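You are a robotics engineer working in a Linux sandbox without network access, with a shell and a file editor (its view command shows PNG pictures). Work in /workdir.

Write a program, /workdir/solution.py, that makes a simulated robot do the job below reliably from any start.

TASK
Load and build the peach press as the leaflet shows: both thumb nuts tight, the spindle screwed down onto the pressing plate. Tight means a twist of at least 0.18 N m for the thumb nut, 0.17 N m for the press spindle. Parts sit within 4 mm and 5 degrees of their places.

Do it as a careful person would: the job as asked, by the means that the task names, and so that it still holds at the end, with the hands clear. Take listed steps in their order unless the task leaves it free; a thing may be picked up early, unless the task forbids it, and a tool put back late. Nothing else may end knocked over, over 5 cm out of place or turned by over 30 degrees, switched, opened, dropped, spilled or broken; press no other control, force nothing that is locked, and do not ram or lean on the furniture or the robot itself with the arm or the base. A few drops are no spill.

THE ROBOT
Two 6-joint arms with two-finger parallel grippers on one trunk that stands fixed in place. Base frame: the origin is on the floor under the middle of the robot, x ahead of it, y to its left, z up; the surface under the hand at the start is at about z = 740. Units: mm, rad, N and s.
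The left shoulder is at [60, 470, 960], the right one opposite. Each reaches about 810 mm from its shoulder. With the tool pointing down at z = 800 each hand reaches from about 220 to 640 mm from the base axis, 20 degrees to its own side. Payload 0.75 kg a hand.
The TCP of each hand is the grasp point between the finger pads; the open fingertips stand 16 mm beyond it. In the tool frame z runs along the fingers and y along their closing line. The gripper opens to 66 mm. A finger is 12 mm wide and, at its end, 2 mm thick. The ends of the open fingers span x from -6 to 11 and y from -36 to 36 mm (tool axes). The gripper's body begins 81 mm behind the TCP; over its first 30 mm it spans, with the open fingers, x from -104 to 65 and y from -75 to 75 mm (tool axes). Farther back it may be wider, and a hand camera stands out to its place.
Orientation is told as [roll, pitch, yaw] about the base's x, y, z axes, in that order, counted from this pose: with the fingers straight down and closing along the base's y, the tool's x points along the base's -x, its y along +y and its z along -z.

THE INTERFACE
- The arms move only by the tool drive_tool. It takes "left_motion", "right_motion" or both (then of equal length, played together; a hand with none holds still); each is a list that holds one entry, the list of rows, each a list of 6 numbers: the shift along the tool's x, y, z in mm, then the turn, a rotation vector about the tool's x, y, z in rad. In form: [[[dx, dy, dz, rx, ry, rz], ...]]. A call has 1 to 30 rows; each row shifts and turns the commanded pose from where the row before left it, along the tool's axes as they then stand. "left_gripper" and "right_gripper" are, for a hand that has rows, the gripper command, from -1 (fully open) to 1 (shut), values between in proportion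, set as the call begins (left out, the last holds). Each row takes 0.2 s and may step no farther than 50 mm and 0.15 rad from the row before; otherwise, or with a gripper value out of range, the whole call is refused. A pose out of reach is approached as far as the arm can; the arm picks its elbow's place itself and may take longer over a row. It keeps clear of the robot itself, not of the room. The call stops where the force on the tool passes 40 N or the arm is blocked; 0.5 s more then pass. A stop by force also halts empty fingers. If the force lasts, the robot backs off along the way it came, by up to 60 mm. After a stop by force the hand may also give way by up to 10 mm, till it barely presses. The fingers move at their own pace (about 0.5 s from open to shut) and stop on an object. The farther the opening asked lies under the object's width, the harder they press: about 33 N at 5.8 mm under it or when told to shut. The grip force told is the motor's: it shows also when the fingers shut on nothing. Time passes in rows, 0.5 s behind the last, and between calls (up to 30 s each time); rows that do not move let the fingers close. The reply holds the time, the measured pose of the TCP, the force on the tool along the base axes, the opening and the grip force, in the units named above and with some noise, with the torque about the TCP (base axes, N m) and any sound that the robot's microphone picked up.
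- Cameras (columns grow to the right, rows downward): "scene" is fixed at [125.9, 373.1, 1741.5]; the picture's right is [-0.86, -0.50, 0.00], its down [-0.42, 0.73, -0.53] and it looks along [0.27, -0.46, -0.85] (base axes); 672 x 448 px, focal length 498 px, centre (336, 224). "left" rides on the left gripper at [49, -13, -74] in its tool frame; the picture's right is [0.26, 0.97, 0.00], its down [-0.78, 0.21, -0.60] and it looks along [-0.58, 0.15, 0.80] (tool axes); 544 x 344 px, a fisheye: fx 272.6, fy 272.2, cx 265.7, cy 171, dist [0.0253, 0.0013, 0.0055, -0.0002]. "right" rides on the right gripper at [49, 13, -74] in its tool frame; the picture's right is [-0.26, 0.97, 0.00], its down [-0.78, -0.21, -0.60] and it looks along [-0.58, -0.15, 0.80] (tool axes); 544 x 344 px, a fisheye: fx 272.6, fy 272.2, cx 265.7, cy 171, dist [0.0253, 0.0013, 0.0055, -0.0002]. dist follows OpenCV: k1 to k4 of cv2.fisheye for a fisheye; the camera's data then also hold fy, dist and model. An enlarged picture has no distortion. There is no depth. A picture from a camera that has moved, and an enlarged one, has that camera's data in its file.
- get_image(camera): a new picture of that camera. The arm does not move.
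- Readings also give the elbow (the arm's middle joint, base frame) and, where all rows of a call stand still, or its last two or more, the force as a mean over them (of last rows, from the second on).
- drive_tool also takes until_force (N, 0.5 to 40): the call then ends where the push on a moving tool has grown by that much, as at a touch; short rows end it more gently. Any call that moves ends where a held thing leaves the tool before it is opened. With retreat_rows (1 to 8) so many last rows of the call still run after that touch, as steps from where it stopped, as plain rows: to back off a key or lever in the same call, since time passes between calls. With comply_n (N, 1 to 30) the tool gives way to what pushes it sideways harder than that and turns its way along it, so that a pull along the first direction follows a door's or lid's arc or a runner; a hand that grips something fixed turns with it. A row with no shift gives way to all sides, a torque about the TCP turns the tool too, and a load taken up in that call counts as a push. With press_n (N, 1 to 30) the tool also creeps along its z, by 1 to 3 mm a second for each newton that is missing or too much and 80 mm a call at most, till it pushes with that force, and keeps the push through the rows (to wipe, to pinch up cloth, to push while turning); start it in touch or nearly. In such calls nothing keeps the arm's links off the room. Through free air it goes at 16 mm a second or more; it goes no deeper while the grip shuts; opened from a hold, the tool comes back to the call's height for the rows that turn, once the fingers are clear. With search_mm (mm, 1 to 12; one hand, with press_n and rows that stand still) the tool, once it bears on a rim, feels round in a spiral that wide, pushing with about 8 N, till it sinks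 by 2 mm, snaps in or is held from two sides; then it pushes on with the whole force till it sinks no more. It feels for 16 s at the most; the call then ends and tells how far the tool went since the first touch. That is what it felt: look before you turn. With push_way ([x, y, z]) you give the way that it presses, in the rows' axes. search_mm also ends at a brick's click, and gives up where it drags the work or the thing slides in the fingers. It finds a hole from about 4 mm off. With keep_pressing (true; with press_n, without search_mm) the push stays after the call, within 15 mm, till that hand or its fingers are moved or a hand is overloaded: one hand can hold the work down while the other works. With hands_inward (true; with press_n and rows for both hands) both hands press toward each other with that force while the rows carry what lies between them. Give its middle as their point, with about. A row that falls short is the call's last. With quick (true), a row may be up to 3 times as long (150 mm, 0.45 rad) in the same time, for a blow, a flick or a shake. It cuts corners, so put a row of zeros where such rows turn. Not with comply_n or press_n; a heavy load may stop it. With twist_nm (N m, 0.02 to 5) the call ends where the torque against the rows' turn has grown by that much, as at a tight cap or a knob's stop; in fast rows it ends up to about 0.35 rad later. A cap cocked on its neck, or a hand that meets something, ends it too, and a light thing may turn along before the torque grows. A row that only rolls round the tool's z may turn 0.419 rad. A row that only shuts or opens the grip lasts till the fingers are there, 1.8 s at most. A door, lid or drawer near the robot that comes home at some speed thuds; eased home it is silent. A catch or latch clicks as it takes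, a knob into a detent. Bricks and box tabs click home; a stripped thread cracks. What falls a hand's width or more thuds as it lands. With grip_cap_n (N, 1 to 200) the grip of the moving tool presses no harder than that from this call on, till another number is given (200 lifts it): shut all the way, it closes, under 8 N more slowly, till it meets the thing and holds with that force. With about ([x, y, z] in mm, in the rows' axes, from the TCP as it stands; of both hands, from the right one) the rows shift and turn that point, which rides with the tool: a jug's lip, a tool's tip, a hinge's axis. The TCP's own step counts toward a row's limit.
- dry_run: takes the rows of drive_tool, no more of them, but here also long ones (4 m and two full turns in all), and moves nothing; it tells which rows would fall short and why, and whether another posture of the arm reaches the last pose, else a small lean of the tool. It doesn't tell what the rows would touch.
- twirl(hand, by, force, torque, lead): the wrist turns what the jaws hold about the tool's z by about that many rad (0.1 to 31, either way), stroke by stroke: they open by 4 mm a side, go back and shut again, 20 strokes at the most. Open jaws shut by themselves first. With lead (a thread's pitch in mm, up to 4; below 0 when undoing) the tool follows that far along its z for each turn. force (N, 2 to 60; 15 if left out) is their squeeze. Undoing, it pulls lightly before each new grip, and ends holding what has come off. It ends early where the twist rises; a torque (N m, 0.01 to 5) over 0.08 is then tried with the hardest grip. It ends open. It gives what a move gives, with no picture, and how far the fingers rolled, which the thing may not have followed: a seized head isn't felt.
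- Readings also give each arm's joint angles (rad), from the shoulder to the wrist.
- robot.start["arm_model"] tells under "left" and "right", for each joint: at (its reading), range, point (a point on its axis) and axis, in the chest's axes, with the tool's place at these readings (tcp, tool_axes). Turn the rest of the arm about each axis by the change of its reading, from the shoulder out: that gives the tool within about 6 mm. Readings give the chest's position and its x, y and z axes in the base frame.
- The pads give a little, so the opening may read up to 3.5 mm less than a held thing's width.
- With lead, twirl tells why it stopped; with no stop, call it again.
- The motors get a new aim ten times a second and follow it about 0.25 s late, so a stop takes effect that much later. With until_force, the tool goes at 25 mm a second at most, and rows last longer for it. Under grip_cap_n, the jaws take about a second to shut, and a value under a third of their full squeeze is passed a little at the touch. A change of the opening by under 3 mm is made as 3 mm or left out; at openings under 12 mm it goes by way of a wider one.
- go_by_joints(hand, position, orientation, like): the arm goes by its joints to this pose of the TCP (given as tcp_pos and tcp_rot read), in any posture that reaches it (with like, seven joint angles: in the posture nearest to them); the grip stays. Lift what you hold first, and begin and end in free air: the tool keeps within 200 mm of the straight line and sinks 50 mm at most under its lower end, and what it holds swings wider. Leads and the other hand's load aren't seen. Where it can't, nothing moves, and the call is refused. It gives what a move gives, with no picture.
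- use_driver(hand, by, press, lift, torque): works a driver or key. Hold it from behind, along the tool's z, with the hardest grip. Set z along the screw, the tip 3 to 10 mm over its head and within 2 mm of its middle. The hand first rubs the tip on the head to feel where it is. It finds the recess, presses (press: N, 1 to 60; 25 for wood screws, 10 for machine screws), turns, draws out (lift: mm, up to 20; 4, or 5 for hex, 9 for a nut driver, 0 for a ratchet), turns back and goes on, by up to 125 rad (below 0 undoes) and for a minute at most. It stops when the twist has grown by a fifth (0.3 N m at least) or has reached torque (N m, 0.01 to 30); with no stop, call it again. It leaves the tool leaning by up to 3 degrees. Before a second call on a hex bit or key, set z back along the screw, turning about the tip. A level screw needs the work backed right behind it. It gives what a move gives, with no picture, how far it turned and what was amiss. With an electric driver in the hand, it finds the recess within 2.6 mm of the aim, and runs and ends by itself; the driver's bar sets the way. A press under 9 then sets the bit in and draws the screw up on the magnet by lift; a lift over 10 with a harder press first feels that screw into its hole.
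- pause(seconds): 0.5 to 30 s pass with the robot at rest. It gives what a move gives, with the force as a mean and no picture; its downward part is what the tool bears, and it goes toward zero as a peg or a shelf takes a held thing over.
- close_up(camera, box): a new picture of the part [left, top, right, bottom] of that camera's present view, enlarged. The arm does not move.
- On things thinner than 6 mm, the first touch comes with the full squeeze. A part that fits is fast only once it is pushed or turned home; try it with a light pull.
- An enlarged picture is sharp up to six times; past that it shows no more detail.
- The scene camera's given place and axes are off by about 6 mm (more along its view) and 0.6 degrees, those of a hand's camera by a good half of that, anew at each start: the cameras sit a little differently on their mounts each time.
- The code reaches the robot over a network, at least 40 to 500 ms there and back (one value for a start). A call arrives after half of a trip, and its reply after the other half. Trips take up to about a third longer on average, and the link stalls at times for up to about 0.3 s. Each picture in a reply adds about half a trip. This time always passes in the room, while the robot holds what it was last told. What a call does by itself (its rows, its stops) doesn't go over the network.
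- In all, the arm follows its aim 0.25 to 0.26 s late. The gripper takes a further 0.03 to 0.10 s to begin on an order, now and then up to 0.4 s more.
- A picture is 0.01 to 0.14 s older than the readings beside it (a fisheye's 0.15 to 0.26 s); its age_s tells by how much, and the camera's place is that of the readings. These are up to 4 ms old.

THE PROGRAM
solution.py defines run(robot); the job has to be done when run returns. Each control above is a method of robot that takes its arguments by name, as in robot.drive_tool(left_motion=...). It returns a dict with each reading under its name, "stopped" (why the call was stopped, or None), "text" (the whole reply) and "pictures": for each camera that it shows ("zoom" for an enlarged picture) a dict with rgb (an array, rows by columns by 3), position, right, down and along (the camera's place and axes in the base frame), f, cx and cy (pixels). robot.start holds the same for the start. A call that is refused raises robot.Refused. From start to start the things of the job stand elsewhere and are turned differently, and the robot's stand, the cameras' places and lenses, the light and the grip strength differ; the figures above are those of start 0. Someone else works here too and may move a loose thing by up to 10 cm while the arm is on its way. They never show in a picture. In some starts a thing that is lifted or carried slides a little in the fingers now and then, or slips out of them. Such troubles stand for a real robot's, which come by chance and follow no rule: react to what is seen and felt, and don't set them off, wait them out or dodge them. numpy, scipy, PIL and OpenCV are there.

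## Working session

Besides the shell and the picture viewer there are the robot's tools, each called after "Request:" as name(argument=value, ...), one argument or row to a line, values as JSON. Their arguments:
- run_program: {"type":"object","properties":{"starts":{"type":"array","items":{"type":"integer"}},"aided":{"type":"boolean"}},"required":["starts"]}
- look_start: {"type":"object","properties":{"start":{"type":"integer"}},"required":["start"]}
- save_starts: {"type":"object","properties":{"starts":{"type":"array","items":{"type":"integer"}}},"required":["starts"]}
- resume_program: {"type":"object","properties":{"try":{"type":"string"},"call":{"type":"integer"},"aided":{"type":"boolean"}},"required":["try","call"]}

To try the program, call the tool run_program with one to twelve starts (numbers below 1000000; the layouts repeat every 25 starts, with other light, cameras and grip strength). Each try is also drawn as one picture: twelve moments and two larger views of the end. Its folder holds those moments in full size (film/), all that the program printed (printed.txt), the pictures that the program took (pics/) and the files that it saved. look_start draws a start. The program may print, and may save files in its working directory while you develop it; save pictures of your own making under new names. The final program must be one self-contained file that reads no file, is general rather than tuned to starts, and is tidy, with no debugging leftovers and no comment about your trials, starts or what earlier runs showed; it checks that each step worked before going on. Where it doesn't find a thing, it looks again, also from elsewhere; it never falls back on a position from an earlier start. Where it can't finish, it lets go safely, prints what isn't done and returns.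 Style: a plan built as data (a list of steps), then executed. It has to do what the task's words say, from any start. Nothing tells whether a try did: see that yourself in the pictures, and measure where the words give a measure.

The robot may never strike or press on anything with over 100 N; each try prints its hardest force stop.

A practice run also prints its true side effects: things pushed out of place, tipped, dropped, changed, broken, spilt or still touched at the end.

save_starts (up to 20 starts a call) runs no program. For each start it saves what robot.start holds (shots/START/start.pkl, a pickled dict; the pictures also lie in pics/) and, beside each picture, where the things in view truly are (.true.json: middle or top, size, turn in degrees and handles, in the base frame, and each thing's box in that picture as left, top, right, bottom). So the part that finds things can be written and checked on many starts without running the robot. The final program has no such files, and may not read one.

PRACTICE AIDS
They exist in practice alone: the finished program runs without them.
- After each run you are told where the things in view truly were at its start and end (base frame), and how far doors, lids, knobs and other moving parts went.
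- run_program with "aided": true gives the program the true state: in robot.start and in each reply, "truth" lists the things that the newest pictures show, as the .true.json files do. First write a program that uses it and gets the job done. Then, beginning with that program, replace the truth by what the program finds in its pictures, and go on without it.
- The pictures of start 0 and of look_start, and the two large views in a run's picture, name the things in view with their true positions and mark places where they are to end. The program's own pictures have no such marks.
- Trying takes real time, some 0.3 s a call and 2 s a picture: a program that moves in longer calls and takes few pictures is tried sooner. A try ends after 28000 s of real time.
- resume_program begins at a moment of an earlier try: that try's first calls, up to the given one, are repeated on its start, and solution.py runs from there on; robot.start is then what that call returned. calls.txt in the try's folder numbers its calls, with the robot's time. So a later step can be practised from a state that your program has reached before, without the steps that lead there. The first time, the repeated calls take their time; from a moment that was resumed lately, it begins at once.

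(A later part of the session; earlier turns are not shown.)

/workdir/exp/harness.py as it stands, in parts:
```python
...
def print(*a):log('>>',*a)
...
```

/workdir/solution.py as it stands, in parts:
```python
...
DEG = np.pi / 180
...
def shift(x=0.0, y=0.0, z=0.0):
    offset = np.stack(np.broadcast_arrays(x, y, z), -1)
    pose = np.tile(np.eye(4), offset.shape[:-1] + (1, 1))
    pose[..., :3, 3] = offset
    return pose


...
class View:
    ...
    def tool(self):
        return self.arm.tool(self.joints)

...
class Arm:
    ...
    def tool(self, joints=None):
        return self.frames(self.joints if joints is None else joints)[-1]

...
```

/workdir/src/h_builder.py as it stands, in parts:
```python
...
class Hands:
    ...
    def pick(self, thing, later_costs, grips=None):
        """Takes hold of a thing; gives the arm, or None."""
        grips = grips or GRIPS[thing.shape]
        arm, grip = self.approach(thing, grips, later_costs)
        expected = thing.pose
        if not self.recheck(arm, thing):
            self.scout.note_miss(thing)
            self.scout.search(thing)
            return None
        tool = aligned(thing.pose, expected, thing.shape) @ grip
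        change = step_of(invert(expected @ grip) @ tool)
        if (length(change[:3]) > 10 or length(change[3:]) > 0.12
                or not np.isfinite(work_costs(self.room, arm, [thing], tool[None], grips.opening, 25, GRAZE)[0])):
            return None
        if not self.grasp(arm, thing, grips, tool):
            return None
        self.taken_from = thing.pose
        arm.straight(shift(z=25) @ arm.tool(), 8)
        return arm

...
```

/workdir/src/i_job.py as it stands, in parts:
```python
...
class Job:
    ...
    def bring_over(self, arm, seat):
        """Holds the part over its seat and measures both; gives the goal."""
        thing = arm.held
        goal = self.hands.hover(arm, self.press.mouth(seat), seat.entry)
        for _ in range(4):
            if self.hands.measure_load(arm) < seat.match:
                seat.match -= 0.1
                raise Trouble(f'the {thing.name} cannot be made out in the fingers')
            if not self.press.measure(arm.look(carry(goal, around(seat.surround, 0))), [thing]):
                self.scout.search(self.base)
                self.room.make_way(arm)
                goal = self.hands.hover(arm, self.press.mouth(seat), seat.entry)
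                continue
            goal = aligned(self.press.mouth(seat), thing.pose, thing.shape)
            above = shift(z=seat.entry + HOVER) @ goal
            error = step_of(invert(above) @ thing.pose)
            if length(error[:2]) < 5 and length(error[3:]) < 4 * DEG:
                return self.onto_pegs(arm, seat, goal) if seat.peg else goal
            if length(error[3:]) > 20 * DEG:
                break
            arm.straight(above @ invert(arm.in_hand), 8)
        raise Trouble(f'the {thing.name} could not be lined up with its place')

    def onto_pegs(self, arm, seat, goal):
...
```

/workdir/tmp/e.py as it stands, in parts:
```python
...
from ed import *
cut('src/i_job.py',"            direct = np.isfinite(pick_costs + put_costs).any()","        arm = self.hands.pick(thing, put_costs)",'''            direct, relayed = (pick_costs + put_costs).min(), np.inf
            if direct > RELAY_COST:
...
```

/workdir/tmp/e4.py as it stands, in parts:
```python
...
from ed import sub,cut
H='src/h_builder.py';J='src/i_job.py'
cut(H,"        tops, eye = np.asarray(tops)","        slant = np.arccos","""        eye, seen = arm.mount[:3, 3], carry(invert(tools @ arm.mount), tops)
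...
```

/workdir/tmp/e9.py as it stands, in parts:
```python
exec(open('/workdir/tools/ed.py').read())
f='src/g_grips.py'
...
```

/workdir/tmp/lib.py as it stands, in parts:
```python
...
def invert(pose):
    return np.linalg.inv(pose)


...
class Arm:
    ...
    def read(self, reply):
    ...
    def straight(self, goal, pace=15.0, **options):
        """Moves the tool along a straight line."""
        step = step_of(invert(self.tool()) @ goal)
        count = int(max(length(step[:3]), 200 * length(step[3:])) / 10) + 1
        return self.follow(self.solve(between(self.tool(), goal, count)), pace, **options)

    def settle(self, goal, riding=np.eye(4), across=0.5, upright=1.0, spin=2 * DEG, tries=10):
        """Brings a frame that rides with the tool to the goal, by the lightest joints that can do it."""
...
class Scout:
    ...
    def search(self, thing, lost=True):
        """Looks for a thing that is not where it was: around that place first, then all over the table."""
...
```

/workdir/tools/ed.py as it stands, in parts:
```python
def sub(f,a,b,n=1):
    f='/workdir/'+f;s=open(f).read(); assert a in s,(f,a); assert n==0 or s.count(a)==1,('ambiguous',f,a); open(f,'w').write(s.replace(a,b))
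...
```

```bash
cd /workdir && sed -n 1,64p src/d_arm.py; sed -n 88,199p src/d_arm.py; awk '$1>=417 && $1<=438' runs/064_start75/trace.txt | cut -c1-160
```

```text
# ---------------------------------------------------------------- the arms

OPEN = 66.0
FRICTION_BAND = np.array([0.15, 1.1, 0.35, 0.2, 0.2, 0.28]) * DEG
FINE_JOINTS = np.array([[0, 0, 0, 1, 1, 1], [1, 0, 0, 1, 1, 1], [0, 0, 1, 1, 1, 1], [1, 0, 1, 1, 1, 1],
                        [1, 1, 1, 1, 1, 1]])
ERROR_SIZES = np.array([np.array([1.2, 0.4, 0.4, 3.0, 1.6, 2.0]) * DEG,
                        [5.0, 2.0, 1.0, 0.4 * DEG, 0.4 * DEG, 0.0],
                        [3.0, 3.0, 3.5, 0.25 * DEG, 0.25 * DEG, 0.25 * DEG]])


def camera_pose(picture):
    pose = shift(*picture['position'])
    axes = np.array([picture['right'], picture['down'], picture['along']], float).T
    pose[:3, :3] = Rotation.from_matrix(axes).as_matrix()
    return pose


class Arm:
    """One arm with its gripper and camera. Joints are as read, poses are the calibrated ones."""

    def __init__(self, robot, side):
        self.robot, self.side, self.shoulder = robot, side, SHOULDERS[side]
        self.lens = robot.start['pictures'][side]
        self.root = self.given_root = shift(*self.shoulder)
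        self.errors, self.offsets = np.zeros(18), np.zeros(6)
        self.read(robot.start)
        self.given_mount = invert(self.tool()) @ camera_pose(self.lens)
        self.mount, self.mount_doubt = self.given_mount, 6.0
        self.table_colour = None
        self.held, self.in_hand, self.grips = None, None, None
        self.aim = self.joints
        self.aim_known = False
        # How far the aim lies from the joints when their friction bears nothing.
        self.sag = np.array([0.0, -1.0, -0.2, 0.0, 0.0, 0.0]) * DEG

    def read(self, reply):
        tool = shift(*reply[self.side + '_tcp_pos'])
        tool[:3, :3] = Rotation.from_euler('xyz', reply[self.side + '_tcp_rot']).as_matrix()
        self.joints = arm_joints(self.given_root, tool @ DOWN)
        self.readings = reply[self.side + '_joint angles']
        self.opening = reply[self.side + '_opening']
        self.torque = np.array(reply[self.side + '_ft_torque'])
        return reply

    def frames(self, joints):
        return arm_frames(self.root, joints + self.offsets)

    def tool(self, joints=None):
        return self.frames(self.joints if joints is None else joints)[-1]

    def given_tool(self, joints):
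        """The tool's pose as the robot itself reckons it."""
        return arm_frames(self.given_root, joints)[-1]

    def solve(self, tool):
        return arm_joints(self.root, tool) - self.offsets

    def correct(self, errors):
        """Takes on errors of the joints, the shoulder and the camera's mount, in units of ERROR_SIZES."""
        joints, root, mount = np.reshape(errors, (3, 6)) * ERROR_SIZES
        self.errors, self.offsets, self.root = np.array(errors), joints, self.given_root @ pose_of(root)
        self.mount = shift(*mount[:3]) @ self.given_mount @ pose_of(np.r_[0, 0, 0, mount[3:]])
    def take_aim(self):
        """Makes the commanded pose known again. The hand has to be in free air."""
        self.aim = self.joints + self.sag
        tool = self.given_tool(self.aim)
        angles = Rotation.from_matrix((tool @ DOWN)[:3, :3]).as_euler('xyz')
        self.read(self.robot.go_by_joints(hand=self.side, position=tool[:3, 3].tolist(),
                                          orientation=angles.tolist(), like=list(self.readings)))
        self.aim_known = True

    def steps(self, aims):
        tools = self.given_tool(aims)
        return step_of(invert(tools[:-1]) @ tools[1:])

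    def short_rows(self, aims):
        """Splits the steps between aims that are longer than a row may be."""
        aims = np.vstack([self.aim, aims])
        steps = self.steps(aims)
        rolling = length(steps[:, 3:5]) < 1e-5
        sizes = np.maximum(length(steps[:, :3]) / 48, length(steps[:, 3:]) / np.where(rolling, 0.41, 0.145))
        return np.vstack([np.linspace(start, end, int(size) + 2)[1:]
                          for start, end, size in zip(aims, aims[1:], sizes)])

    def drive(self, aims, **options):
        """Commands one row for each set of joint angles; tells whether all of them ran."""
        aims = self.short_rows(aims)
        for first in range(0, len(aims), 30):
            batch = np.vstack([self.aim, aims[first:first + 30]])
            rows = np.round(self.steps(batch), 7).tolist()
            reply = self.read(self.robot.drive_tool(**{self.side + '_motion': [rows]}, **options))
            self.aim = batch[-1]
            if reply['stopped'] or any('out of reach' in key for key in reply):
                self.aim, self.aim_known = self.joints, False
                if self.held and 'left the tool' in str(reply['stopped']):
                    raise Slipped(f'the {self.drop(fallen=True).name} slipped out of the fingers')
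                return False
        return True

    def drop(self, fallen=False):
        """Stops counting the held thing as part of the hand."""
        thing, self.held = self.held, None
        thing.pose, thing.fallen = self.tool() @ self.in_hand, thing.fallen or fallen
        return thing

    def relax(self):
        """Takes the push off whatever the hand touches."""
        self.drive(np.array([(self.aim + self.joints + self.sag) / 2, self.joints + self.sag]))

    def grip(self, opening, squeeze=200.0):
        command = {self.side + '_gripper': float(np.clip(1 - 2 * opening / OPEN, -1, 1))}
        self.drive(np.array([self.aim] * (1 if squeeze > 30 else 8)), grip_cap_n=squeeze, **command)

    def roll(self, angle, feed=0.0, stride=0.4, **options):
        """Turns the tool about its z, while it goes forward by `feed` mm."""
        share = np.linspace(0, 1, int(abs(angle) / stride) + 2)[1:]
        tools = self.given_tool(self.aim) @ shift(z=share * feed) @ turn('z', share * angle)
        return self.drive(arm_joints(self.given_root, tools), **options)

    def twist(self):
        """The torque that opposes a forward roll, with the wrist's friction in it."""
        return -self.torque @ self.tool()[:3, 2]

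    def follow(self, path, pace=30.0, **options):
        """Runs through joint angles at about `pace` mm a row, leading each joint by its friction."""
        path = np.vstack([self.joints, path])
        moving = np.clip(np.diff(path, axis=0) / (0.05 * DEG), -1, 1)
        aims = np.vstack([self.aim, path[1:] + self.sag + moving * FRICTION_BAND])
        steps = self.steps(aims)
        spent = np.cumsum(np.r_[0, np.maximum(length(steps[:, :3]), 300 * length(steps[:, 3:])) + 1e-6])
        marks = np.linspace(0, spent[-1], int(spent[-1] / pace) + 2)[1:]
        rows = np.stack([np.interp(marks, spent, column) for column in aims.T], -1)
        if not self.drive(np.vstack([rows, rows[-1]]), **options):
            return False
        sliding = (np.abs(moving[-1]) == 1) & (np.abs(path[-1] - path[len(path) * 2 // 3 - 1]) > FRICTION_BAND)
        self.sag += sliding * 0.6 * np.clip(path[-1] - self.joints, -0.7 * DEG, 0.7 * DEG)
        return True

    def straight(self, goal, pace=15.0, **options):
        """Moves the tool along a straight line."""
        step = step_of(invert(self.tool()) @ goal)
        count = int(max(length(step[:3]), 200 * length(step[3:])) / 10) + 1
        return self.follow(self.solve(between(self.tool(), goal, count)), pace, **options)

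    def settle(self, goal, riding=np.eye(4), across=0.5, upright=1.0, spin=2 * DEG, tries=10):
        """Brings a frame that rides with the tool to the goal, by the lightest joints that can do it."""
        scale = np.array([across, across, upright, 1.2 * DEG, 1.2 * DEG, spin])

        def miss(joints):
            now = self.tool(joints) @ riding
            return np.concatenate([goal[:3, 3] - now[..., :3, 3], step_of(goal @ invert(now))[..., 3:]], -1) / scale

        def size(error):
            return max(length(error[:2]), abs(error[2]), length(error[3:]))

        for _ in range(tries):
            error = miss(self.joints)
            if size(error) < 1 and abs(self.aim - self.joints - self.sag)[1] < FRICTION_BAND[1] / 2:
                return True
            slope = (error - miss(self.joints + 1e-4 * np.eye(6))).T / 1e-4
            for used in FINE_JOINTS:
                part = slope * used
                wanted = np.linalg.solve(part.T @ part + np.eye(6) / (3 * DEG) ** 2, part.T @ error)
                if size(error - part @ wanted) < 0.85:
                    break
            wanted *= min(1, 2 * DEG / np.abs(wanted).max())
            reversing = (wanted * (self.aim - self.joints - self.sag) < 0) & (np.abs(wanted) > 0.05 * DEG)
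            aim = self.aim + 0.7 * wanted + reversing * np.sign(wanted) * FRICTION_BAND
            before, aim[1] = self.joints[1], self.joints[1] + wanted[1] + self.sag[1]
            pulse = aim + np.sign(wanted) * FRICTION_BAND * (np.arange(6) == 1)
            if not self.drive(np.array([(self.aim + pulse) / 2, pulse, pulse, aim] if used[1] else [aim])):
                return False
            self.sag[1] += used[1] * 0.5 * np.clip(before + wanted[1] - self.joints[1], -DEG, DEG)
        return size(miss(self.joints)) < 1
417 602 l follow<straight<pick 6 [464.4, 377.6, 829.0] [0.22, 0.76, 1.29, 0.01, 1.63, 0.16] F [0, 1, -5] o 3.4 
418 607 l follow<travel<hover 19 [365.7, -88.8, 876.4] [0.95, 0.98, 0.68, 0.44, 1.23, 1.96] F [-9, 13, 0] o 3.4 
423 612 l follow<straight<bring_over 3 [367.5, -88.9, 871.7] [0.94, 1.01, 0.62, 0.42, 1.27, 1.99] F [-11, 15, -2] o 3.4 
428 617 l follow<straight<bring_over 2 [368.3, -88.4, 869.8] [0.94, 1.02, 0.61, 0.42, 1.28, 1.99] F [-10, 14, -2] o 3.4 
433 622 l follow<straight<bring_over 3 [368.5, -88.4, 868.8] [0.94, 1.03, 0.59, 0.43, 1.29, 2.0] F [-11, 14, -2] o 3.4 
438 628 l follow<straight<bring_over 5 [370.0, -89.5, 867.4] [0.94, 1.03, 0.6, 0.43, 1.28, 2.0] F [3, -3, -4] o 3.4 
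```

```bash
cd /workdir && python - <<'EOF'
exec(open('tools/ed.py').read())
sub('src/i_job.py','''            arm.straight(above @ invert(arm.in_hand), 8)
        raise''','''            arm.straight(above @ invert(arm.in_hand), 8)
            arm.settle(above, arm.in_hand, across=2.5, upright=4, tries=5)
        raise''')
EOF
tools/sum.sh 063 130; tools/sum.sh 061 100; for s in 110 22; do awk '/== 10/,/== 11/' runs/063_start$s/log.txt | grep -v "~" | cut -c1-150; done
```

```text
== runs/063_start101 [1273 1683s 1865] == end
[393] first peach ring: it does not sit well, taking it up again [877] first nut: tight at 0.35 N m [1073] second nut: tight at 0.35 N m [1270] press spindle: tight at 0.42 N m 
== runs/063_start110 [1067 1514s 1670] == end
[482] !!  ['stops so far: 1, the hardest at 40 N', 'stopped in row 4 (left hand): the force on the tool passed its limit at 40 N ( [482] The left arm was stopped on its way. [484] !!  ['stops so far: 2, the hardest at 40 N', 'stopped in row 8 (left hand): the arm was blocked'] [484] The left arm was stopped on its way. [527] cross bar: no hold, trying again [741] first nut: tight at 0.45 N m [898] second nut: tight at 0.37 N m [1064] press spindle: tight at 0.34 N m 
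== runs/063_start22 [1134 1820s 2100] == end
[539] cross bar: no hold, trying again [600] cross bar: it does not go down, trying again [794] first nut: tight at 0.35 N m [973] second nut: tight at 0.38 N m [1131] press spindle: tight at 0.33 N m 
== runs/061_start107 [1119 1724s 2687] == end
[352] second peach ring: it does not sit well, taking it up again [550] !!  ['stops so far: 1, the hardest at 40 N', 'stopped in row 5 (right hand): the force on the  [550] The right arm was stopped on its way. [763] first nut: tight at 0.37 N m [951] second nut: tight at 0.34 N m [1116] press spindle: tight at 0.34 N m 
== runs/061_start112 [1073 1583s 2409] == end
[354] !!  ['stopped in row 7 (left hand): the held thing left the tool'] [354] press sleeve: the press sleeve slipped out of the fingers [356] press sleeve: looking for it again [731] first nut: tight at 0.34 N m [886] second nut: tight at 0.34 N m [1070] press spindle: tight at 0.33 N m 
== runs/061_start75 [1061 1552s 2387] == end
[485] pressing plate: it does not go down, trying again [729] first nut: tight at 0.39 N m [875] second nut: tight at 0.35 N m [1058] press spindle: tight at 0.39 N m 
== runs/061_start77 [1038 1448s 2265] == end
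[476] cross bar: looking for it again [505] cross bar: no hold, trying again [727] first nut: tight at 0.34 N m [887] second nut: tight at 0.34 N m [1035] press spindle: tight at 0.36 N m 
== runs/061_start79 [1017 1689s 2588] == end
[99] !!  ['stops so far: 1', 'stopped in row 19 (left hand): the arm was blocked'] [696] first nut: tight at 0.35 N m [855] second nut: tight at 0.36 N m [1014] press spindle: tight at 0.33 N m 
== runs/061_start81 [1046 1899s 2722] == end
[752] first nut: tight at 0.34 N m [894] second nut: tight at 0.36 N m [1043] press spindle: tight at 0.34 N m 
== runs/061_start90 [1111 1567s 2455] == end
[271] first peach ring: it does not sit well, taking it up again [776] first nut: tight at 0.34 N m [951] second nut: tight at 0.36 N m [1108] press spindle: tight at 0.34 N m 
== runs/061_start93 [1195 1970s 2749] == end
[91] juice pan: looking for it again [622] !!  ['stopped in row 1 (right hand): the held thing left the tool'] [622] cross bar: the cross bar slipped out of the fingers [624] cross bar: looking for it again [840] first nut: tight at 0.34 N m [854] !!  ['stopped in row 6 (right hand): the held thing left the tool'] [854] second nut: the second nut slipped out of the fingers [856] second nut: looking for it again [1030] second nut: tight at 0.36 N m [1192] press spindle: tight at 0.35 N m 
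[442 596s 492] == 10 cross bar onto the studs
[446 604s 496]   recheck BAR e0.86 p1.00 s1.00 moved [-0.7  1.5  0.1] [ 0.2  0.2 -0.2] truth [-10.7   5.    0.1]
[447 605s 497]   grip left 0.0 22.3 tilt 41 q [-0.64, 0.95, 1.06, -0.7, 0.53, 0.9]
[466 643s 521]   recheck BAR e0.85 p1.00 s0.87 moved [-0.9  1.4 -0.1] [ 1.4  0.  -0.3] truth [-11.3   5.5  -0.1]
[479 659s 529]   grip left 29.6 28.8 tilt 42 q [-0.68, 1.17, 0.78, -0.6, 0.51, 0.71]
[482 664s 533] !! drive_tool ['stops so far: 1, the hardest at 40 N', 'stopped in row 4 (left hand): the force on the tool passed its limit at 40 N (t
[482 664s 533] >> The left arm was stopped on its way.
[484 667s 535] !! drive_tool ['stops so far: 2, the hardest at 40 N', 'stopped in row 8 (left hand): the arm was blocked; the commanded pose is now th
[484 667s 535] >> The left arm was stopped on its way.
[491 686s 549]   measure_load BAR e0.38 p1.00 s0.62 moved [-1.9 -0.1  2.1] [-0.2  7.9  0.2] truth [-10.6   6.7  -0.5]
[491 686s 549]   measure_load BAR e0.84 p1.00 s0.59 moved [-2.6  0.2  1.6] [ 0.1 10.3 -0.1] truth [-10.2   6.5  -1. ]
[501 698s 558]   recheck BAR e0.85 p0.97 s0.85 moved [ 0.2  0.2 -1.1] [0.5 0.2 0.3] truth [-10.1   6.   -0.4]
[508 713s 566]   recheck BAR e0.86 p0.93 s0.77 moved [-0.3  0.8  0.1] [ 0.9  0.7 -0.2] truth [-10.4   5.4   0.1]
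[527 731s 575] >> cross bar: no hold, trying again
[536 741s 581]   recheck BAR e0.86 p1.00 s0.82 moved [-0.1  0.3  0.2] [ 2.5  0.8 -0.1] truth [-10.4   5.4   0.2]
[547 754s 588]   grip right 29.6 28.9 tilt 15 q [1.11, 1.03, 0.91, -0.29, 1.06, -1.89]
[553 765s 598]   measure_load BAR e0.86 p1.00 s0.54 moved [-0.2  0.2 -1.1] [0.6 0.2 0.2] truth [-9.9  5.2 -1. ]
[553 765s 598]   measure_load BAR e0.86 p1.00 s0.54 moved [-0.2  0.2 -1.2] [0.7 0.2 0.2] truth [-9.9  5.2 -1.1]
[555 767s 601]   measure PRESS e0.65 p0.60 s0.19 moved [-1.1 -0.6 -1.1] [-0.3 -0.1  0.1] truth [-10.8   7.   -0.6]
[558 771s 606]   onto_pegs BARE_STUD e0.86 p1.00 s1.00 moved [ 0.4 -5.3  0.5] [0.2 0.1 0. ] 
[561 777s 612]   onto_pegs BARE_STUD e0.78 p1.00 s1.00 moved [-0.1  0.1  0. ] [ 0.2 -0.  -0. ] 
[572 790s 633]   measure_load BAR e0.87 p1.00 s0.50 moved [-0.2 -0.   0. ] [ 0.   0.2 -0. ] truth [-9.7  4.7 -1.4]
[572 790s 633]   measure_load BAR e0.87 p1.00 s0.50 moved [-0.2 -0.   0. ] [-0.   0.2 -0.1] truth [-9.7  4.7 -1.3]
[577 796s 638]   measure PRESS e0.65 p0.73 s0.40 moved [ 0.4 -0.1 -1.3] [-0.2 -0.3 -0.1] truth [-10.5   7.   -0.8]
[577 796s 638]   is_seated BAR e0.90 p1.00 s0.78 moved [-0.7 -3.   0.5] [-0.1  0.3  2.2] truth [-9.6  4.2 -0.8]
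[577 796s 638] == 11 first thumb nut, tight
[520 820s 639] == 10 cross bar onto the studs
[527 834s 646]   recheck BAR e0.81 p1.00 s0.90 moved [-0.6 -0.9 -1.5] [-0.9 -1.1  0.6] truth [ 3.1 -3.9 -1.8]
[539 849s 652] >> cross bar: no hold, trying again
[548 861s 658]   recheck BAR e0.79 p1.00 s0.88 moved [-0.2 -1.3 -0.4] [-4.9 -0.6 -0.1] truth [ 2.3 -2.9 -0.8]
[561 878s 665]   grip right 29.4 33.1 tilt 18 q [0.25, 0.84, 1.3, -0.21, 0.72, 0.55]
[565 886s 671]   measure_load BAR e0.80 p1.00 s0.62 moved [ 0.2 -0.3 -0. ] [-0.8  0.1  0.1] truth [ 3.9 -2.1 -1. ]
[565 886s 671]   measure_load BAR e0.80 p1.00 s0.62 moved [ 0.4 -0.4  0.1] [-1.2  0.   0.1] truth [ 3.8 -2.  -0.9]
[567 888s 673]   measure PRESS e0.83 p0.50 s0.18 moved [-0.   0.1  0.6] [-0.5  0.3  0.5] truth [ 2.2 -3.   1.1]
[570 894s 678]   onto_pegs BARE_STUD e0.69 p1.00 s1.00 moved [-1.  -1.2 -0.7] [0.4 0.1 0. ] 
[573 901s 683]   onto_pegs BARE_STUD e0.67 p1.00 s1.00 moved [-1.4 -2.3 -0.3] [0.3 0.1 0. ] 
[600 933s 733]   measure_load BAR e0.86 p1.00 s0.58 moved [1.8 0.  1.5] [ 0.6 -1.3  0.3] truth [ 2.1 -0.9  0.9]
[600 933s 734]   measure_load BAR e0.86 p1.00 s0.58 moved [ 2.  -0.   1.7] [ 0.5 -1.3  0.3] truth [ 1.9 -0.9  1.1]
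[600 933s 734] >> cross bar: it does not go down, trying again
[604 939s 743]   measure_load BAR e0.80 p1.00 s0.62 moved [-1.3 -0.2 -1.2] [-1.   0.5 -0.3] truth [ 3.8 -1.1 -0.2]
[604 939s 743]   measure_load BAR e0.81 p1.00 s0.62 moved [-1.5 -0.2 -1.3] [-1.   0.6 -0.3] truth [ 3.9 -1.2 -0.3]
[606 942s 745]   measure PRESS e0.86 p0.50 s0.22 moved [0.2 0.2 0.4] [-0.6  0.2 -0. ] truth [ 2.1 -3.3  0.9]
[610 948s 752]   onto_pegs BARE_STUD e0.71 p1.00 s1.00 moved [-1.1 -1.8 -0.4] [0.4 0.1 0. ] 
[613 955s 758]   onto_pegs BARE_STUD e0.67 p1.00 s1.00 moved [-1.3 -2.7 -0. ] [0.4 0.1 0. ] 
[628 975s 792]   measure_load BAR e0.82 p1.00 s0.59 moved [-0.3  0.2 -0.3] [ 0.3 -0.6  0.2] truth [ 3.5 -1.4 -0.6]
[628 975s 792]   measure_load BAR e0.83 p1.00 s0.55 moved [1.6 0.2 1.4] [ 1.  -1.3  0.3] truth [ 1.7 -1.1  1. ]
[634 984s 801]   measure PRESS e0.64 p0.64 s0.45 moved [-1.4 -0.2 -0.7] [-0.1  0.1  0.1] truth [ 3.6 -2.7 -0.2]
[634 984s 802]   is_seated BAR e0.82 p1.00 s0.82 moved [ 0.1 -0.2 -0.4] [-0.3 -0.1 -0.3] truth [ 3.4 -2.6 -1.1]
[634 984s 802] == 11 first thumb nut, tight
```

```bash
cd /workdir && awk '$1>=476 && $1<=490' runs/063_start110/trace.txt | cut -c1-170; grep -h "^\[48[24]" runs/063_start110/log.txt | cut -c1-420; sed -n 1,169p src/e_room.py; grep -h "^\[550" runs/061_start107/log.txt | cut -c1-300; awk '$1>=546 && $1<=553' runs/061_start107/trace.txt | cut -c1-170
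```

```text
476 656 l settle<grasp<pick 4 [579.2, -19.4, 775.0] [0.68, 1.16, 0.79, 0.63, 0.5, -0.74] F [-10, 7, 2] o 43.7 
477 658 l settle<grasp<pick 4 [579.1, -20.2, 773.3] [0.68, 1.17, 0.78, 0.61, 0.51, -0.72] F [-5, 4, 2] o 43.7 
478 658 l settle<grasp<pick 1 [579.3, -19.5, 772.1] [0.68, 1.17, 0.78, 0.6, 0.5, -0.72] F [-7, 7, 2] o 43.7 
479 659 l grip<grasp<pick 1 [578.5, -19.9, 772.6] [0.68, 1.17, 0.78, 0.6, 0.51, -0.71] F [-13, 9, 2] o 29.6 
480 661 l follow<straight<pick 6 [574.3, -16.7, 776.0] [0.68, 1.15, 0.79, 0.56, 0.55, -0.68] F [15, -11, -10] o 29.6 
481 662 l follow<travel<hover 3 [570.2, -14.6, 778.7] [0.68, 1.14, 0.8, 0.55, 0.58, -0.66] F [16, -12, -9] o 29.6 
482 664 l follow<travel<hover 19 [565.9, -14.0, 776.3] [0.69, 1.13, 0.82, 0.51, 0.57, -0.6] F [-11, 9, 0] o 29.8 STOP
483 665 l take_aim<travel<hover J [565.7, -11.8, 772.0] [0.69, 1.13, 0.82, 0.51, 0.56, -0.61] F [12, -10, -1] o 29.8 
484 667 l follow<travel<hover 10 [552.3, -3.5, 773.2] [0.69, 1.1, 0.83, 0.45, 0.67, -0.54] F [9, -7, -1] o 29.6 STOP
485 668 l take_aim<travel<hover J [552.4, -3.3, 773.1] [0.69, 1.1, 0.84, 0.45, 0.66, -0.54] F [5, -5, -2] o 29.6 
486 672 l follow<travel<hover 20 [544.7, -4.1, 980.5] [0.68, 0.94, 0.47, 0.33, 1.19, -0.33] F [-15, 11, -5] o 29.6 
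487 679 l follow<travel<hover 30 [374.1, 22.4, 1007.8] [1.14, 0.43, 1.26, -0.58, 1.16, 1.32] F [6, -13, -1] o 29.6 
488 680 l follow<travel<hover 3 [365.5, 28.2, 1009.0] [1.17, 0.4, 1.32, -0.64, 1.15, 1.43] F [6, -13, -1] o 29.6 
489 685 l follow<travel<hover 23 [363.5, 34.5, 776.2] [1.17, 0.75, 1.57, -0.94, 0.75, 1.98] F [-3, 9, 2] o 29.6 
[482 664s 533] !! drive_tool ['stops so far: 1, the hardest at 40 N', 'stopped in row 4 (left hand): the force on the tool passed its limit at 40 N (the readings are from after the stop); the commanded pose is now the measured one']
[482 664s 533] >> The left arm was stopped on its way.
[484 667s 535] !! drive_tool ['stops so far: 2, the hardest at 40 N', 'stopped in row 8 (left hand): the arm was blocked; the commanded pose is now the measured one']
[484 667s 535] >> The left arm was stopped on its way.

# ---------------------------------------------------------------- room to move

# Cuts through a finger along the tool's z: (z, least x, greatest x, thickness).
FINGER = [(14.5, -3, 8, 3), (11, -4.5, 9.5, 4.5), (6, -6, 11, 6.5), (0, -8, 13, 9), (-9, -12, 16, 13),
          (-19, -16, 19, 18), (-31, -21, 22, 22), (-45, -27, 27, 27), (-60, -27, 27, 28)]


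def hand_spheres(opening):
    """Spheres (x, y, z, radius) that fill the gripper, the fingertips first and with the least to spare."""
    spheres = [(x, side * (opening + thick) / 2, z, thick / 2) for z, low, high, thick in FINGER for side in (-1, 1)
               for x in (low + thick / 2, (low + high) / 2, high - thick / 2)]
    spheres += [(x, y, -83, 15) for x in (-9, 9) for y in range(-66, 67, 22)]
    spheres += [(48, y, -82, 20) for y in (-18, 0, 18)]
    spheres += [(x, y, -114, 24) for x in (-102, -84) for y in (-13, 13)]
    spheres += [(0, 0, z, 33) for z in (-140, -170, -200)] + [(-20, 0, -110, 30), (-60, 0, -114, 27)]
    spheres = np.array(spheres, float)
    spheres[:, 3] += np.interp(spheres[:, 2], [-80, -20, 5], [4, 1.5, 0])
    return spheres


TIP_SPHERES = 36
UPPER_ARM_SPHERES = np.array([(0, 0, 0, 55), (ELBOW_OFFSET, 0, 0, 50)])
FOREARM_SPHERES = np.array([(0, 0, -back, 34) for back in range(0, 241, 40)], float)


def arm_spheres(arm, joints, hand):
    """The centres and the radii of the spheres of a hand and of its arm."""
    links = list(zip(arm.frames(joints), (UPPER_ARM_SPHERES, FOREARM_SPHERES, hand)))[::-1]
    return (np.concatenate([carry(frame, spheres[:, :3]) for frame, spheres in links], -2),
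            np.concatenate([spheres[:, 3] for _, spheres in links]))


class Room:
    """The table and all that is known to stand on it."""

    def __init__(self, arms, things):
        self.arms, self.things = arms, things
        self.front, self.right = 300.0, -610.0
        self.floor = TABLE + 265

    def others(self, *left_out):
        return [thing for thing in self.things if thing.pose is not None and thing not in left_out]

    def resting_places(self, thing, low, high, raised):
        """The places in a rectangle where a thing could lie: on the table beside the others, or on top of them."""
        places, others = patch(thing.shape, low, high, TABLE), self.others(thing)
        margin = 0.3 * min(thing.shape.radius, 30)
        if raised:
            levels = spots([0], [0], 0) + np.arange(150, 0, -4)[:, None] * [0, 0, 1]
            borne = gap_to(others, places[:, None] + levels, margin) < margin
            return (places + levels[borne.argmax(1)] - [0, 0, margin - 2])[borne.any(1)]
        parts = [other for other in others if thing.shape in GRIPS and other.shape not in TRAYS]
        parts += [Thing('', BEHIND_LEAFLET, other.pose) for other in others if other.shape is LEAFLET]
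        return places[gap_to(parts, places + [0, 0, 8], margin) > margin]

    def bears(self, thing, pose):
        """Whether a thing in a pose touches the table or another thing."""
        points = carry(pose, thing.shape.creases[:, 0])
        return min(points[:, 2].min() - TABLE, gap_to(self.others(thing), points, 6).min()) < 6

    def bed(self, thing):
        """Slides a thing along the line of sight onto what bears it, as one picture tells distance poorly."""
        shape, others = thing.shape, self.others(thing)
        rest = min(thing.rests, key=lambda pose: (round(abs(lean(pose) - lean(thing.pose)) / 0.4), pose[2, 3]))
        if shape not in GRIPS or abs(lean(rest) - lean(thing.pose)) > 0.08 + shape.wobble:
            return
        column = shift(*thing.middle[:2], TABLE + np.arange(PEDESTAL) + 0.5)[:, :3, 3]
        ground = TABLE + sum((tray.distance(column) < 0).sum() for tray in others if tray.shape in (DISH, BOARD))
        points = carry(thing.pose, shape.creases[::3, 0])
        if (shape.wobble < 0.02 and ground > TABLE) or all(other.distance(points).min() > 4 for other in others):
            axis, pivot = unit(np.cross([0, 0, 1], thing.pose[:3, 2])), shift(*thing.middle)
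            levelled = pivot @ pose_of(np.r_[0, 0, 0, axis * (lean(rest) - lean(thing.pose))]) @ invert(pivot)
            sight = thing.middle - thing.seen_from
            height = ground + carry(rest, shape.middle[None])[0, 2] - thing.middle[2]
            if abs(height) < 25:
                thing.pose = shift(*sight * height / sight[2]) @ levelled @ thing.pose
        elif lean(rest) < 0.1:
            backs = shift(*np.outer(unit(thing.seen_from - thing.middle), np.arange(0, 6, 0.5)))
            sunk = np.min([other.distance(carry(backs, points)).min(1) for other in others], 0)
            thing.pose = backs[np.minimum(sunk, 0).argmax()] @ thing.pose

    @contextmanager
    def minding(self, arm, joints):
        """Counts an arm that stands still in a posture among the things."""
        spheres = np.column_stack(arm_spheres(arm, joints, hand_spheres(arm.opening)))
        self.things.append(Thing('arm', Shape([Balls(spheres)]), shift()))
        try:
            yield
        finally:
            self.things.pop()

    def gaps(self, arm, joints, opening=None, left_out=()):
        """How far each of an arm's spheres is from all else; with no opening given, the hand is taken as it is."""
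        hand = hand_spheres(arm.opening if opening is None else opening)
        if opening is None and arm.held:
            load = carry(arm.in_hand, arm.held.shape.creases[::3, 0])
            hand, left_out = np.vstack([hand, np.c_[load, np.zeros(len(load))]]), [arm.held, *left_out]
        centres, radii = arm_spheres(arm, joints, hand)
        x, y, z = np.moveaxis(centres, -1, 0)
        trunk = corner_distance(x - 178, z - 828)
        column = corner_distance(np.hypot(x - arm.shoulder[0], y - arm.shoulder[1]) - 110, z - 900)
        things = gap_to(self.others(*left_out), centres, radii + 30)
        least = np.minimum.reduce([z - self.floor, y - self.right + 20, trunk, column, things])
        return np.minimum(least - radii, 30.0)

    def clearance(self, arm, joints, opening=None, left_out=()):
        return self.gaps(arm, joints, opening, left_out).min(-1)

    def way_up(self, arm, joints, extra):
        """The postures straight up from one, to `extra` mm over where the hand is in the open, if the arm can."""
        path = arm.solve(shift(z=np.arange(0, 241, 10)) @ arm.tool(joints))
        gaps = self.clearance(arm, path)
        fine = (joint_margin(path) > -0.1) & (gaps > min(gaps[0] - 1, 5))
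        fine[1:] &= np.abs(np.diff(path, axis=0)).max(1) < 0.2
        fine[0] = True
        path, gaps = path[np.minimum.accumulate(fine)], gaps[np.minimum.accumulate(fine)]
        return path[:np.argmax(np.minimum(gaps, 19)) + 1 + extra // 10]

    def arc(self, arm, start, goal):
        """A way through the joint angles, raised at the shoulder by as much as it takes to be clear."""
        share = np.linspace(0, 1, 61)[:, None]
        ends = self.clearance(arm, np.array([start, goal])) - 2
        for lift in np.array([0, 2, 4, 7, 10, 14, 20, 30, 42, 56]) * DEG:
            for wait in (0.0, 0.15, 0.25) if lift else (0.0,):
                progress = np.clip((share - wait) / (1 - 2 * wait), 0, 1)
                path = start + (goal - start) * (3 - 2 * progress) * progress ** 2
                path[:, 1:2] -= lift * np.sin(np.pi / 2 * np.minimum(4 * np.minimum(share, 1 - share), 1))
                places = arm.tool(path)[:, :3, 3]
                needed = np.minimum(ends[0] + 0.1 * length(places - places[0]),
                                    ends[1] + 0.1 * length(places - places[-1]))
                if path[:, 1].min() > JOINT_LOW[1] and (self.clearance(arm, path) >= np.minimum(needed, 22)).all():
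                    return path[1:]
        return None

    def way(self, arm, goal, headroom):
        """The three legs of a way to a posture: straight up into the open, across, and straight down."""
        first = [int(np.clip(TABLE + 60 + headroom - arm.tool(end)[2, 3], 0, headroom)) for end in (arm.joints, goal)]
        for extra_up, extra_down in (first, (0, 0), (30, 30), (0, 80), (80, 0), (80, 80), (160, 160)):
            up, down = self.way_up(arm, arm.joints, extra_up), self.way_up(arm, goal, extra_down)[::-1]
            across = self.arc(arm, up[-1], down[0])
            if across is not None:
                return up[1:], across, down[1:]
        return None

    def travel(self, arm, goal, must=True):
        """Takes the arm to a posture, a load on a low way; after a stop it goes on higher and more slowly."""
        for headroom, pace in ((0, 30) if arm.held else (40, 42), (80, 18), (240, 12)):
            legs = self.way(arm, goal, headroom)
            if legs is None:
                break
            if not arm.aim_known:
                arm.take_aim()
            if all(arm.follow(leg, min(pace, limit)) for leg, limit in zip(legs, (15, pace, 12)) if len(leg)):
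                return True
            print(f'The {arm.side} arm was stopped on its way.')
        if must:
            raise Trouble(f'the {arm.side} arm has no clear way')
        return False

    def park(self, arm):
        posture = arm.solve(shift(*arm.shoulder + [320, 0, 125]) @ DOWN)
        if np.abs(arm.joints - posture).max() > 0.1:
            self.travel(arm, posture)

    def make_way(self, arm):
        for other in self.arms:
            if other is not arm:
                self.park(other)
[550 818s 872] !! drive_tool ['stops so far: 1, the hardest at 40 N', 'stopped in row 5 (right hand): the force on the tool passed its limit at 40 N (the readings are from after the stop); the commanded pose is now the measured one']
[550 818s 872] >> The right arm was stopped on its way.
546 810 r settle<grasp<pick 1 [702.3, -305.8, 774.1] [0.1, 1.14, 0.76, 0.66, 0.91, -1.64] F [12, -1, 2] o 43.2 
547 812 r grip<grasp<pick 1 [702.3, -305.7, 774.3] [0.1, 1.14, 0.77, 0.66, 0.91, -1.64] F [12, 1, 3] o 31.6 
548 814 r follow<straight<pick 7 [698.5, -306.1, 781.6] [0.1, 1.13, 0.76, 0.64, 0.95, -1.61] F [13, 2, -7] o 29.9 
549 816 r follow<travel<hover 3 [695.2, -306.9, 789.1] [0.1, 1.11, 0.76, 0.62, 0.98, -1.58] F [-1, 1, -7] o 29.6 
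550 818 r follow<travel<hover 30 [700.2, -306.8, 823.5] [0.1, 1.05, 0.77, 0.62, 0.98, -1.53] F [10, 0, -2] o 29.6 STOP
551 819 r take_aim<travel<hover J [700.1, -306.9, 822.2] [0.1, 1.05, 0.78, 0.62, 0.98, -1.54] F [-4, -2, -3] o 29.6 
552 821 r follow<travel<hover 7 [697.3, -306.2, 875.2] [0.1, 0.98, 0.73, 0.58, 1.09, -1.47] F [0, 0, -7] o 29.6 
553 828 r follow<travel<hover 30 [611.9, -357.4, 916.1] [0.07, 0.72, 1.0, 0.38, 1.34, 0.26] F [17, 1, -3] o 29.6 
```

```bash
cd /workdir && cat > tmp/t79.py <<'EOF'
import glob,re,sys,numpy as np
R={}
for d in sorted(sum((glob.glob('runs/'+a+'*') for a in sys.argv[1:]),[])):
    L=open(d+'/trace.txt').read().split('\n')
    for i,l in enumerate(L):
        if 'grip<grasp<pick' in l and i+1<len(L) and '<pick' in L[i+1] and 'straight' in L[i+1]:
            j=i+1
            while '<pick' in L[j+1] and 'grasp' not in L[j+1] and 'approach' not in L[j+1]:j+=1
            p=lambda s:np.array(eval(re.search(r'\[.*?\]',s)[0]))
            o=float(l.split(' o ')[1].split()[0]);R.setdefault(round(o/3)*3,[]).append(p(L[j])-p(l))
for k,v in sorted(R.items()):v=np.array(v);print(k,len(v),'rise',np.percentile(v[:,2],[0,25,50,100]).round(),'aside',np.percentile(np.hypot(v[:,0],v[:,1]),[50,100]).round())
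EOF
python tmp/t79.py 060 061 063
```

```text
3 46 rise [13. 22. 23. 26.] aside [1. 5.]
21 19 rise [12. 20. 21. 27.] aside [1. 4.]
27 24 rise [ 9. 21. 23. 26.] aside [1. 4.]
30 44 rise [ 3. 17. 20. 27.] aside [2. 5.]
33 3 rise [ 7.  8.  9. 26.] aside [4. 5.]
48 51 rise [13. 22. 25. 28.] aside [1. 4.]
51 11 rise [20. 23. 25. 28.] aside [1. 3.]
54 48 rise [16. 20. 21. 25.] aside [1. 4.]
```

```bash
cd /workdir && python - <<'EOF'
exec(open('tools/ed.py').read())
sub('src/h_builder.py','''        self.taken_from = thing.pose
        arm.straight(shift(z=25) @ arm.tool(), 8)
''','''        self.taken_from, lifted = thing.pose, shift(z=25) @ arm.tool()
        arm.straight(lifted, 8)
        arm.settle(lifted, across=6, upright=6, spin=5 * DEG, tries=4)
''')
EOF
python tools/build.py && python -c "import solution" && awk 'length>120' solution.py | wc -l && grep -c harness solution.py; cp solution.py tmp/solution_065.py; cp -r src tmp/src_065; cat > tools/endcheck.py <<'EOF'
# endcheck.py RUN : offsets of all parts from their places, from the run's saved end truth
import sys,glob,os
for d in sorted(glob.glob('/workdir/runs/'+sys.argv[1]+'*')):print(d,os.listdir(d))
EOF
python tools/endcheck.py 062_start22
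```

```text
0
0
/workdir/runs/062_start22 ['film', 'calls.txt', 'solution.py', 'printed.txt', 'pics', 'film.png']
```

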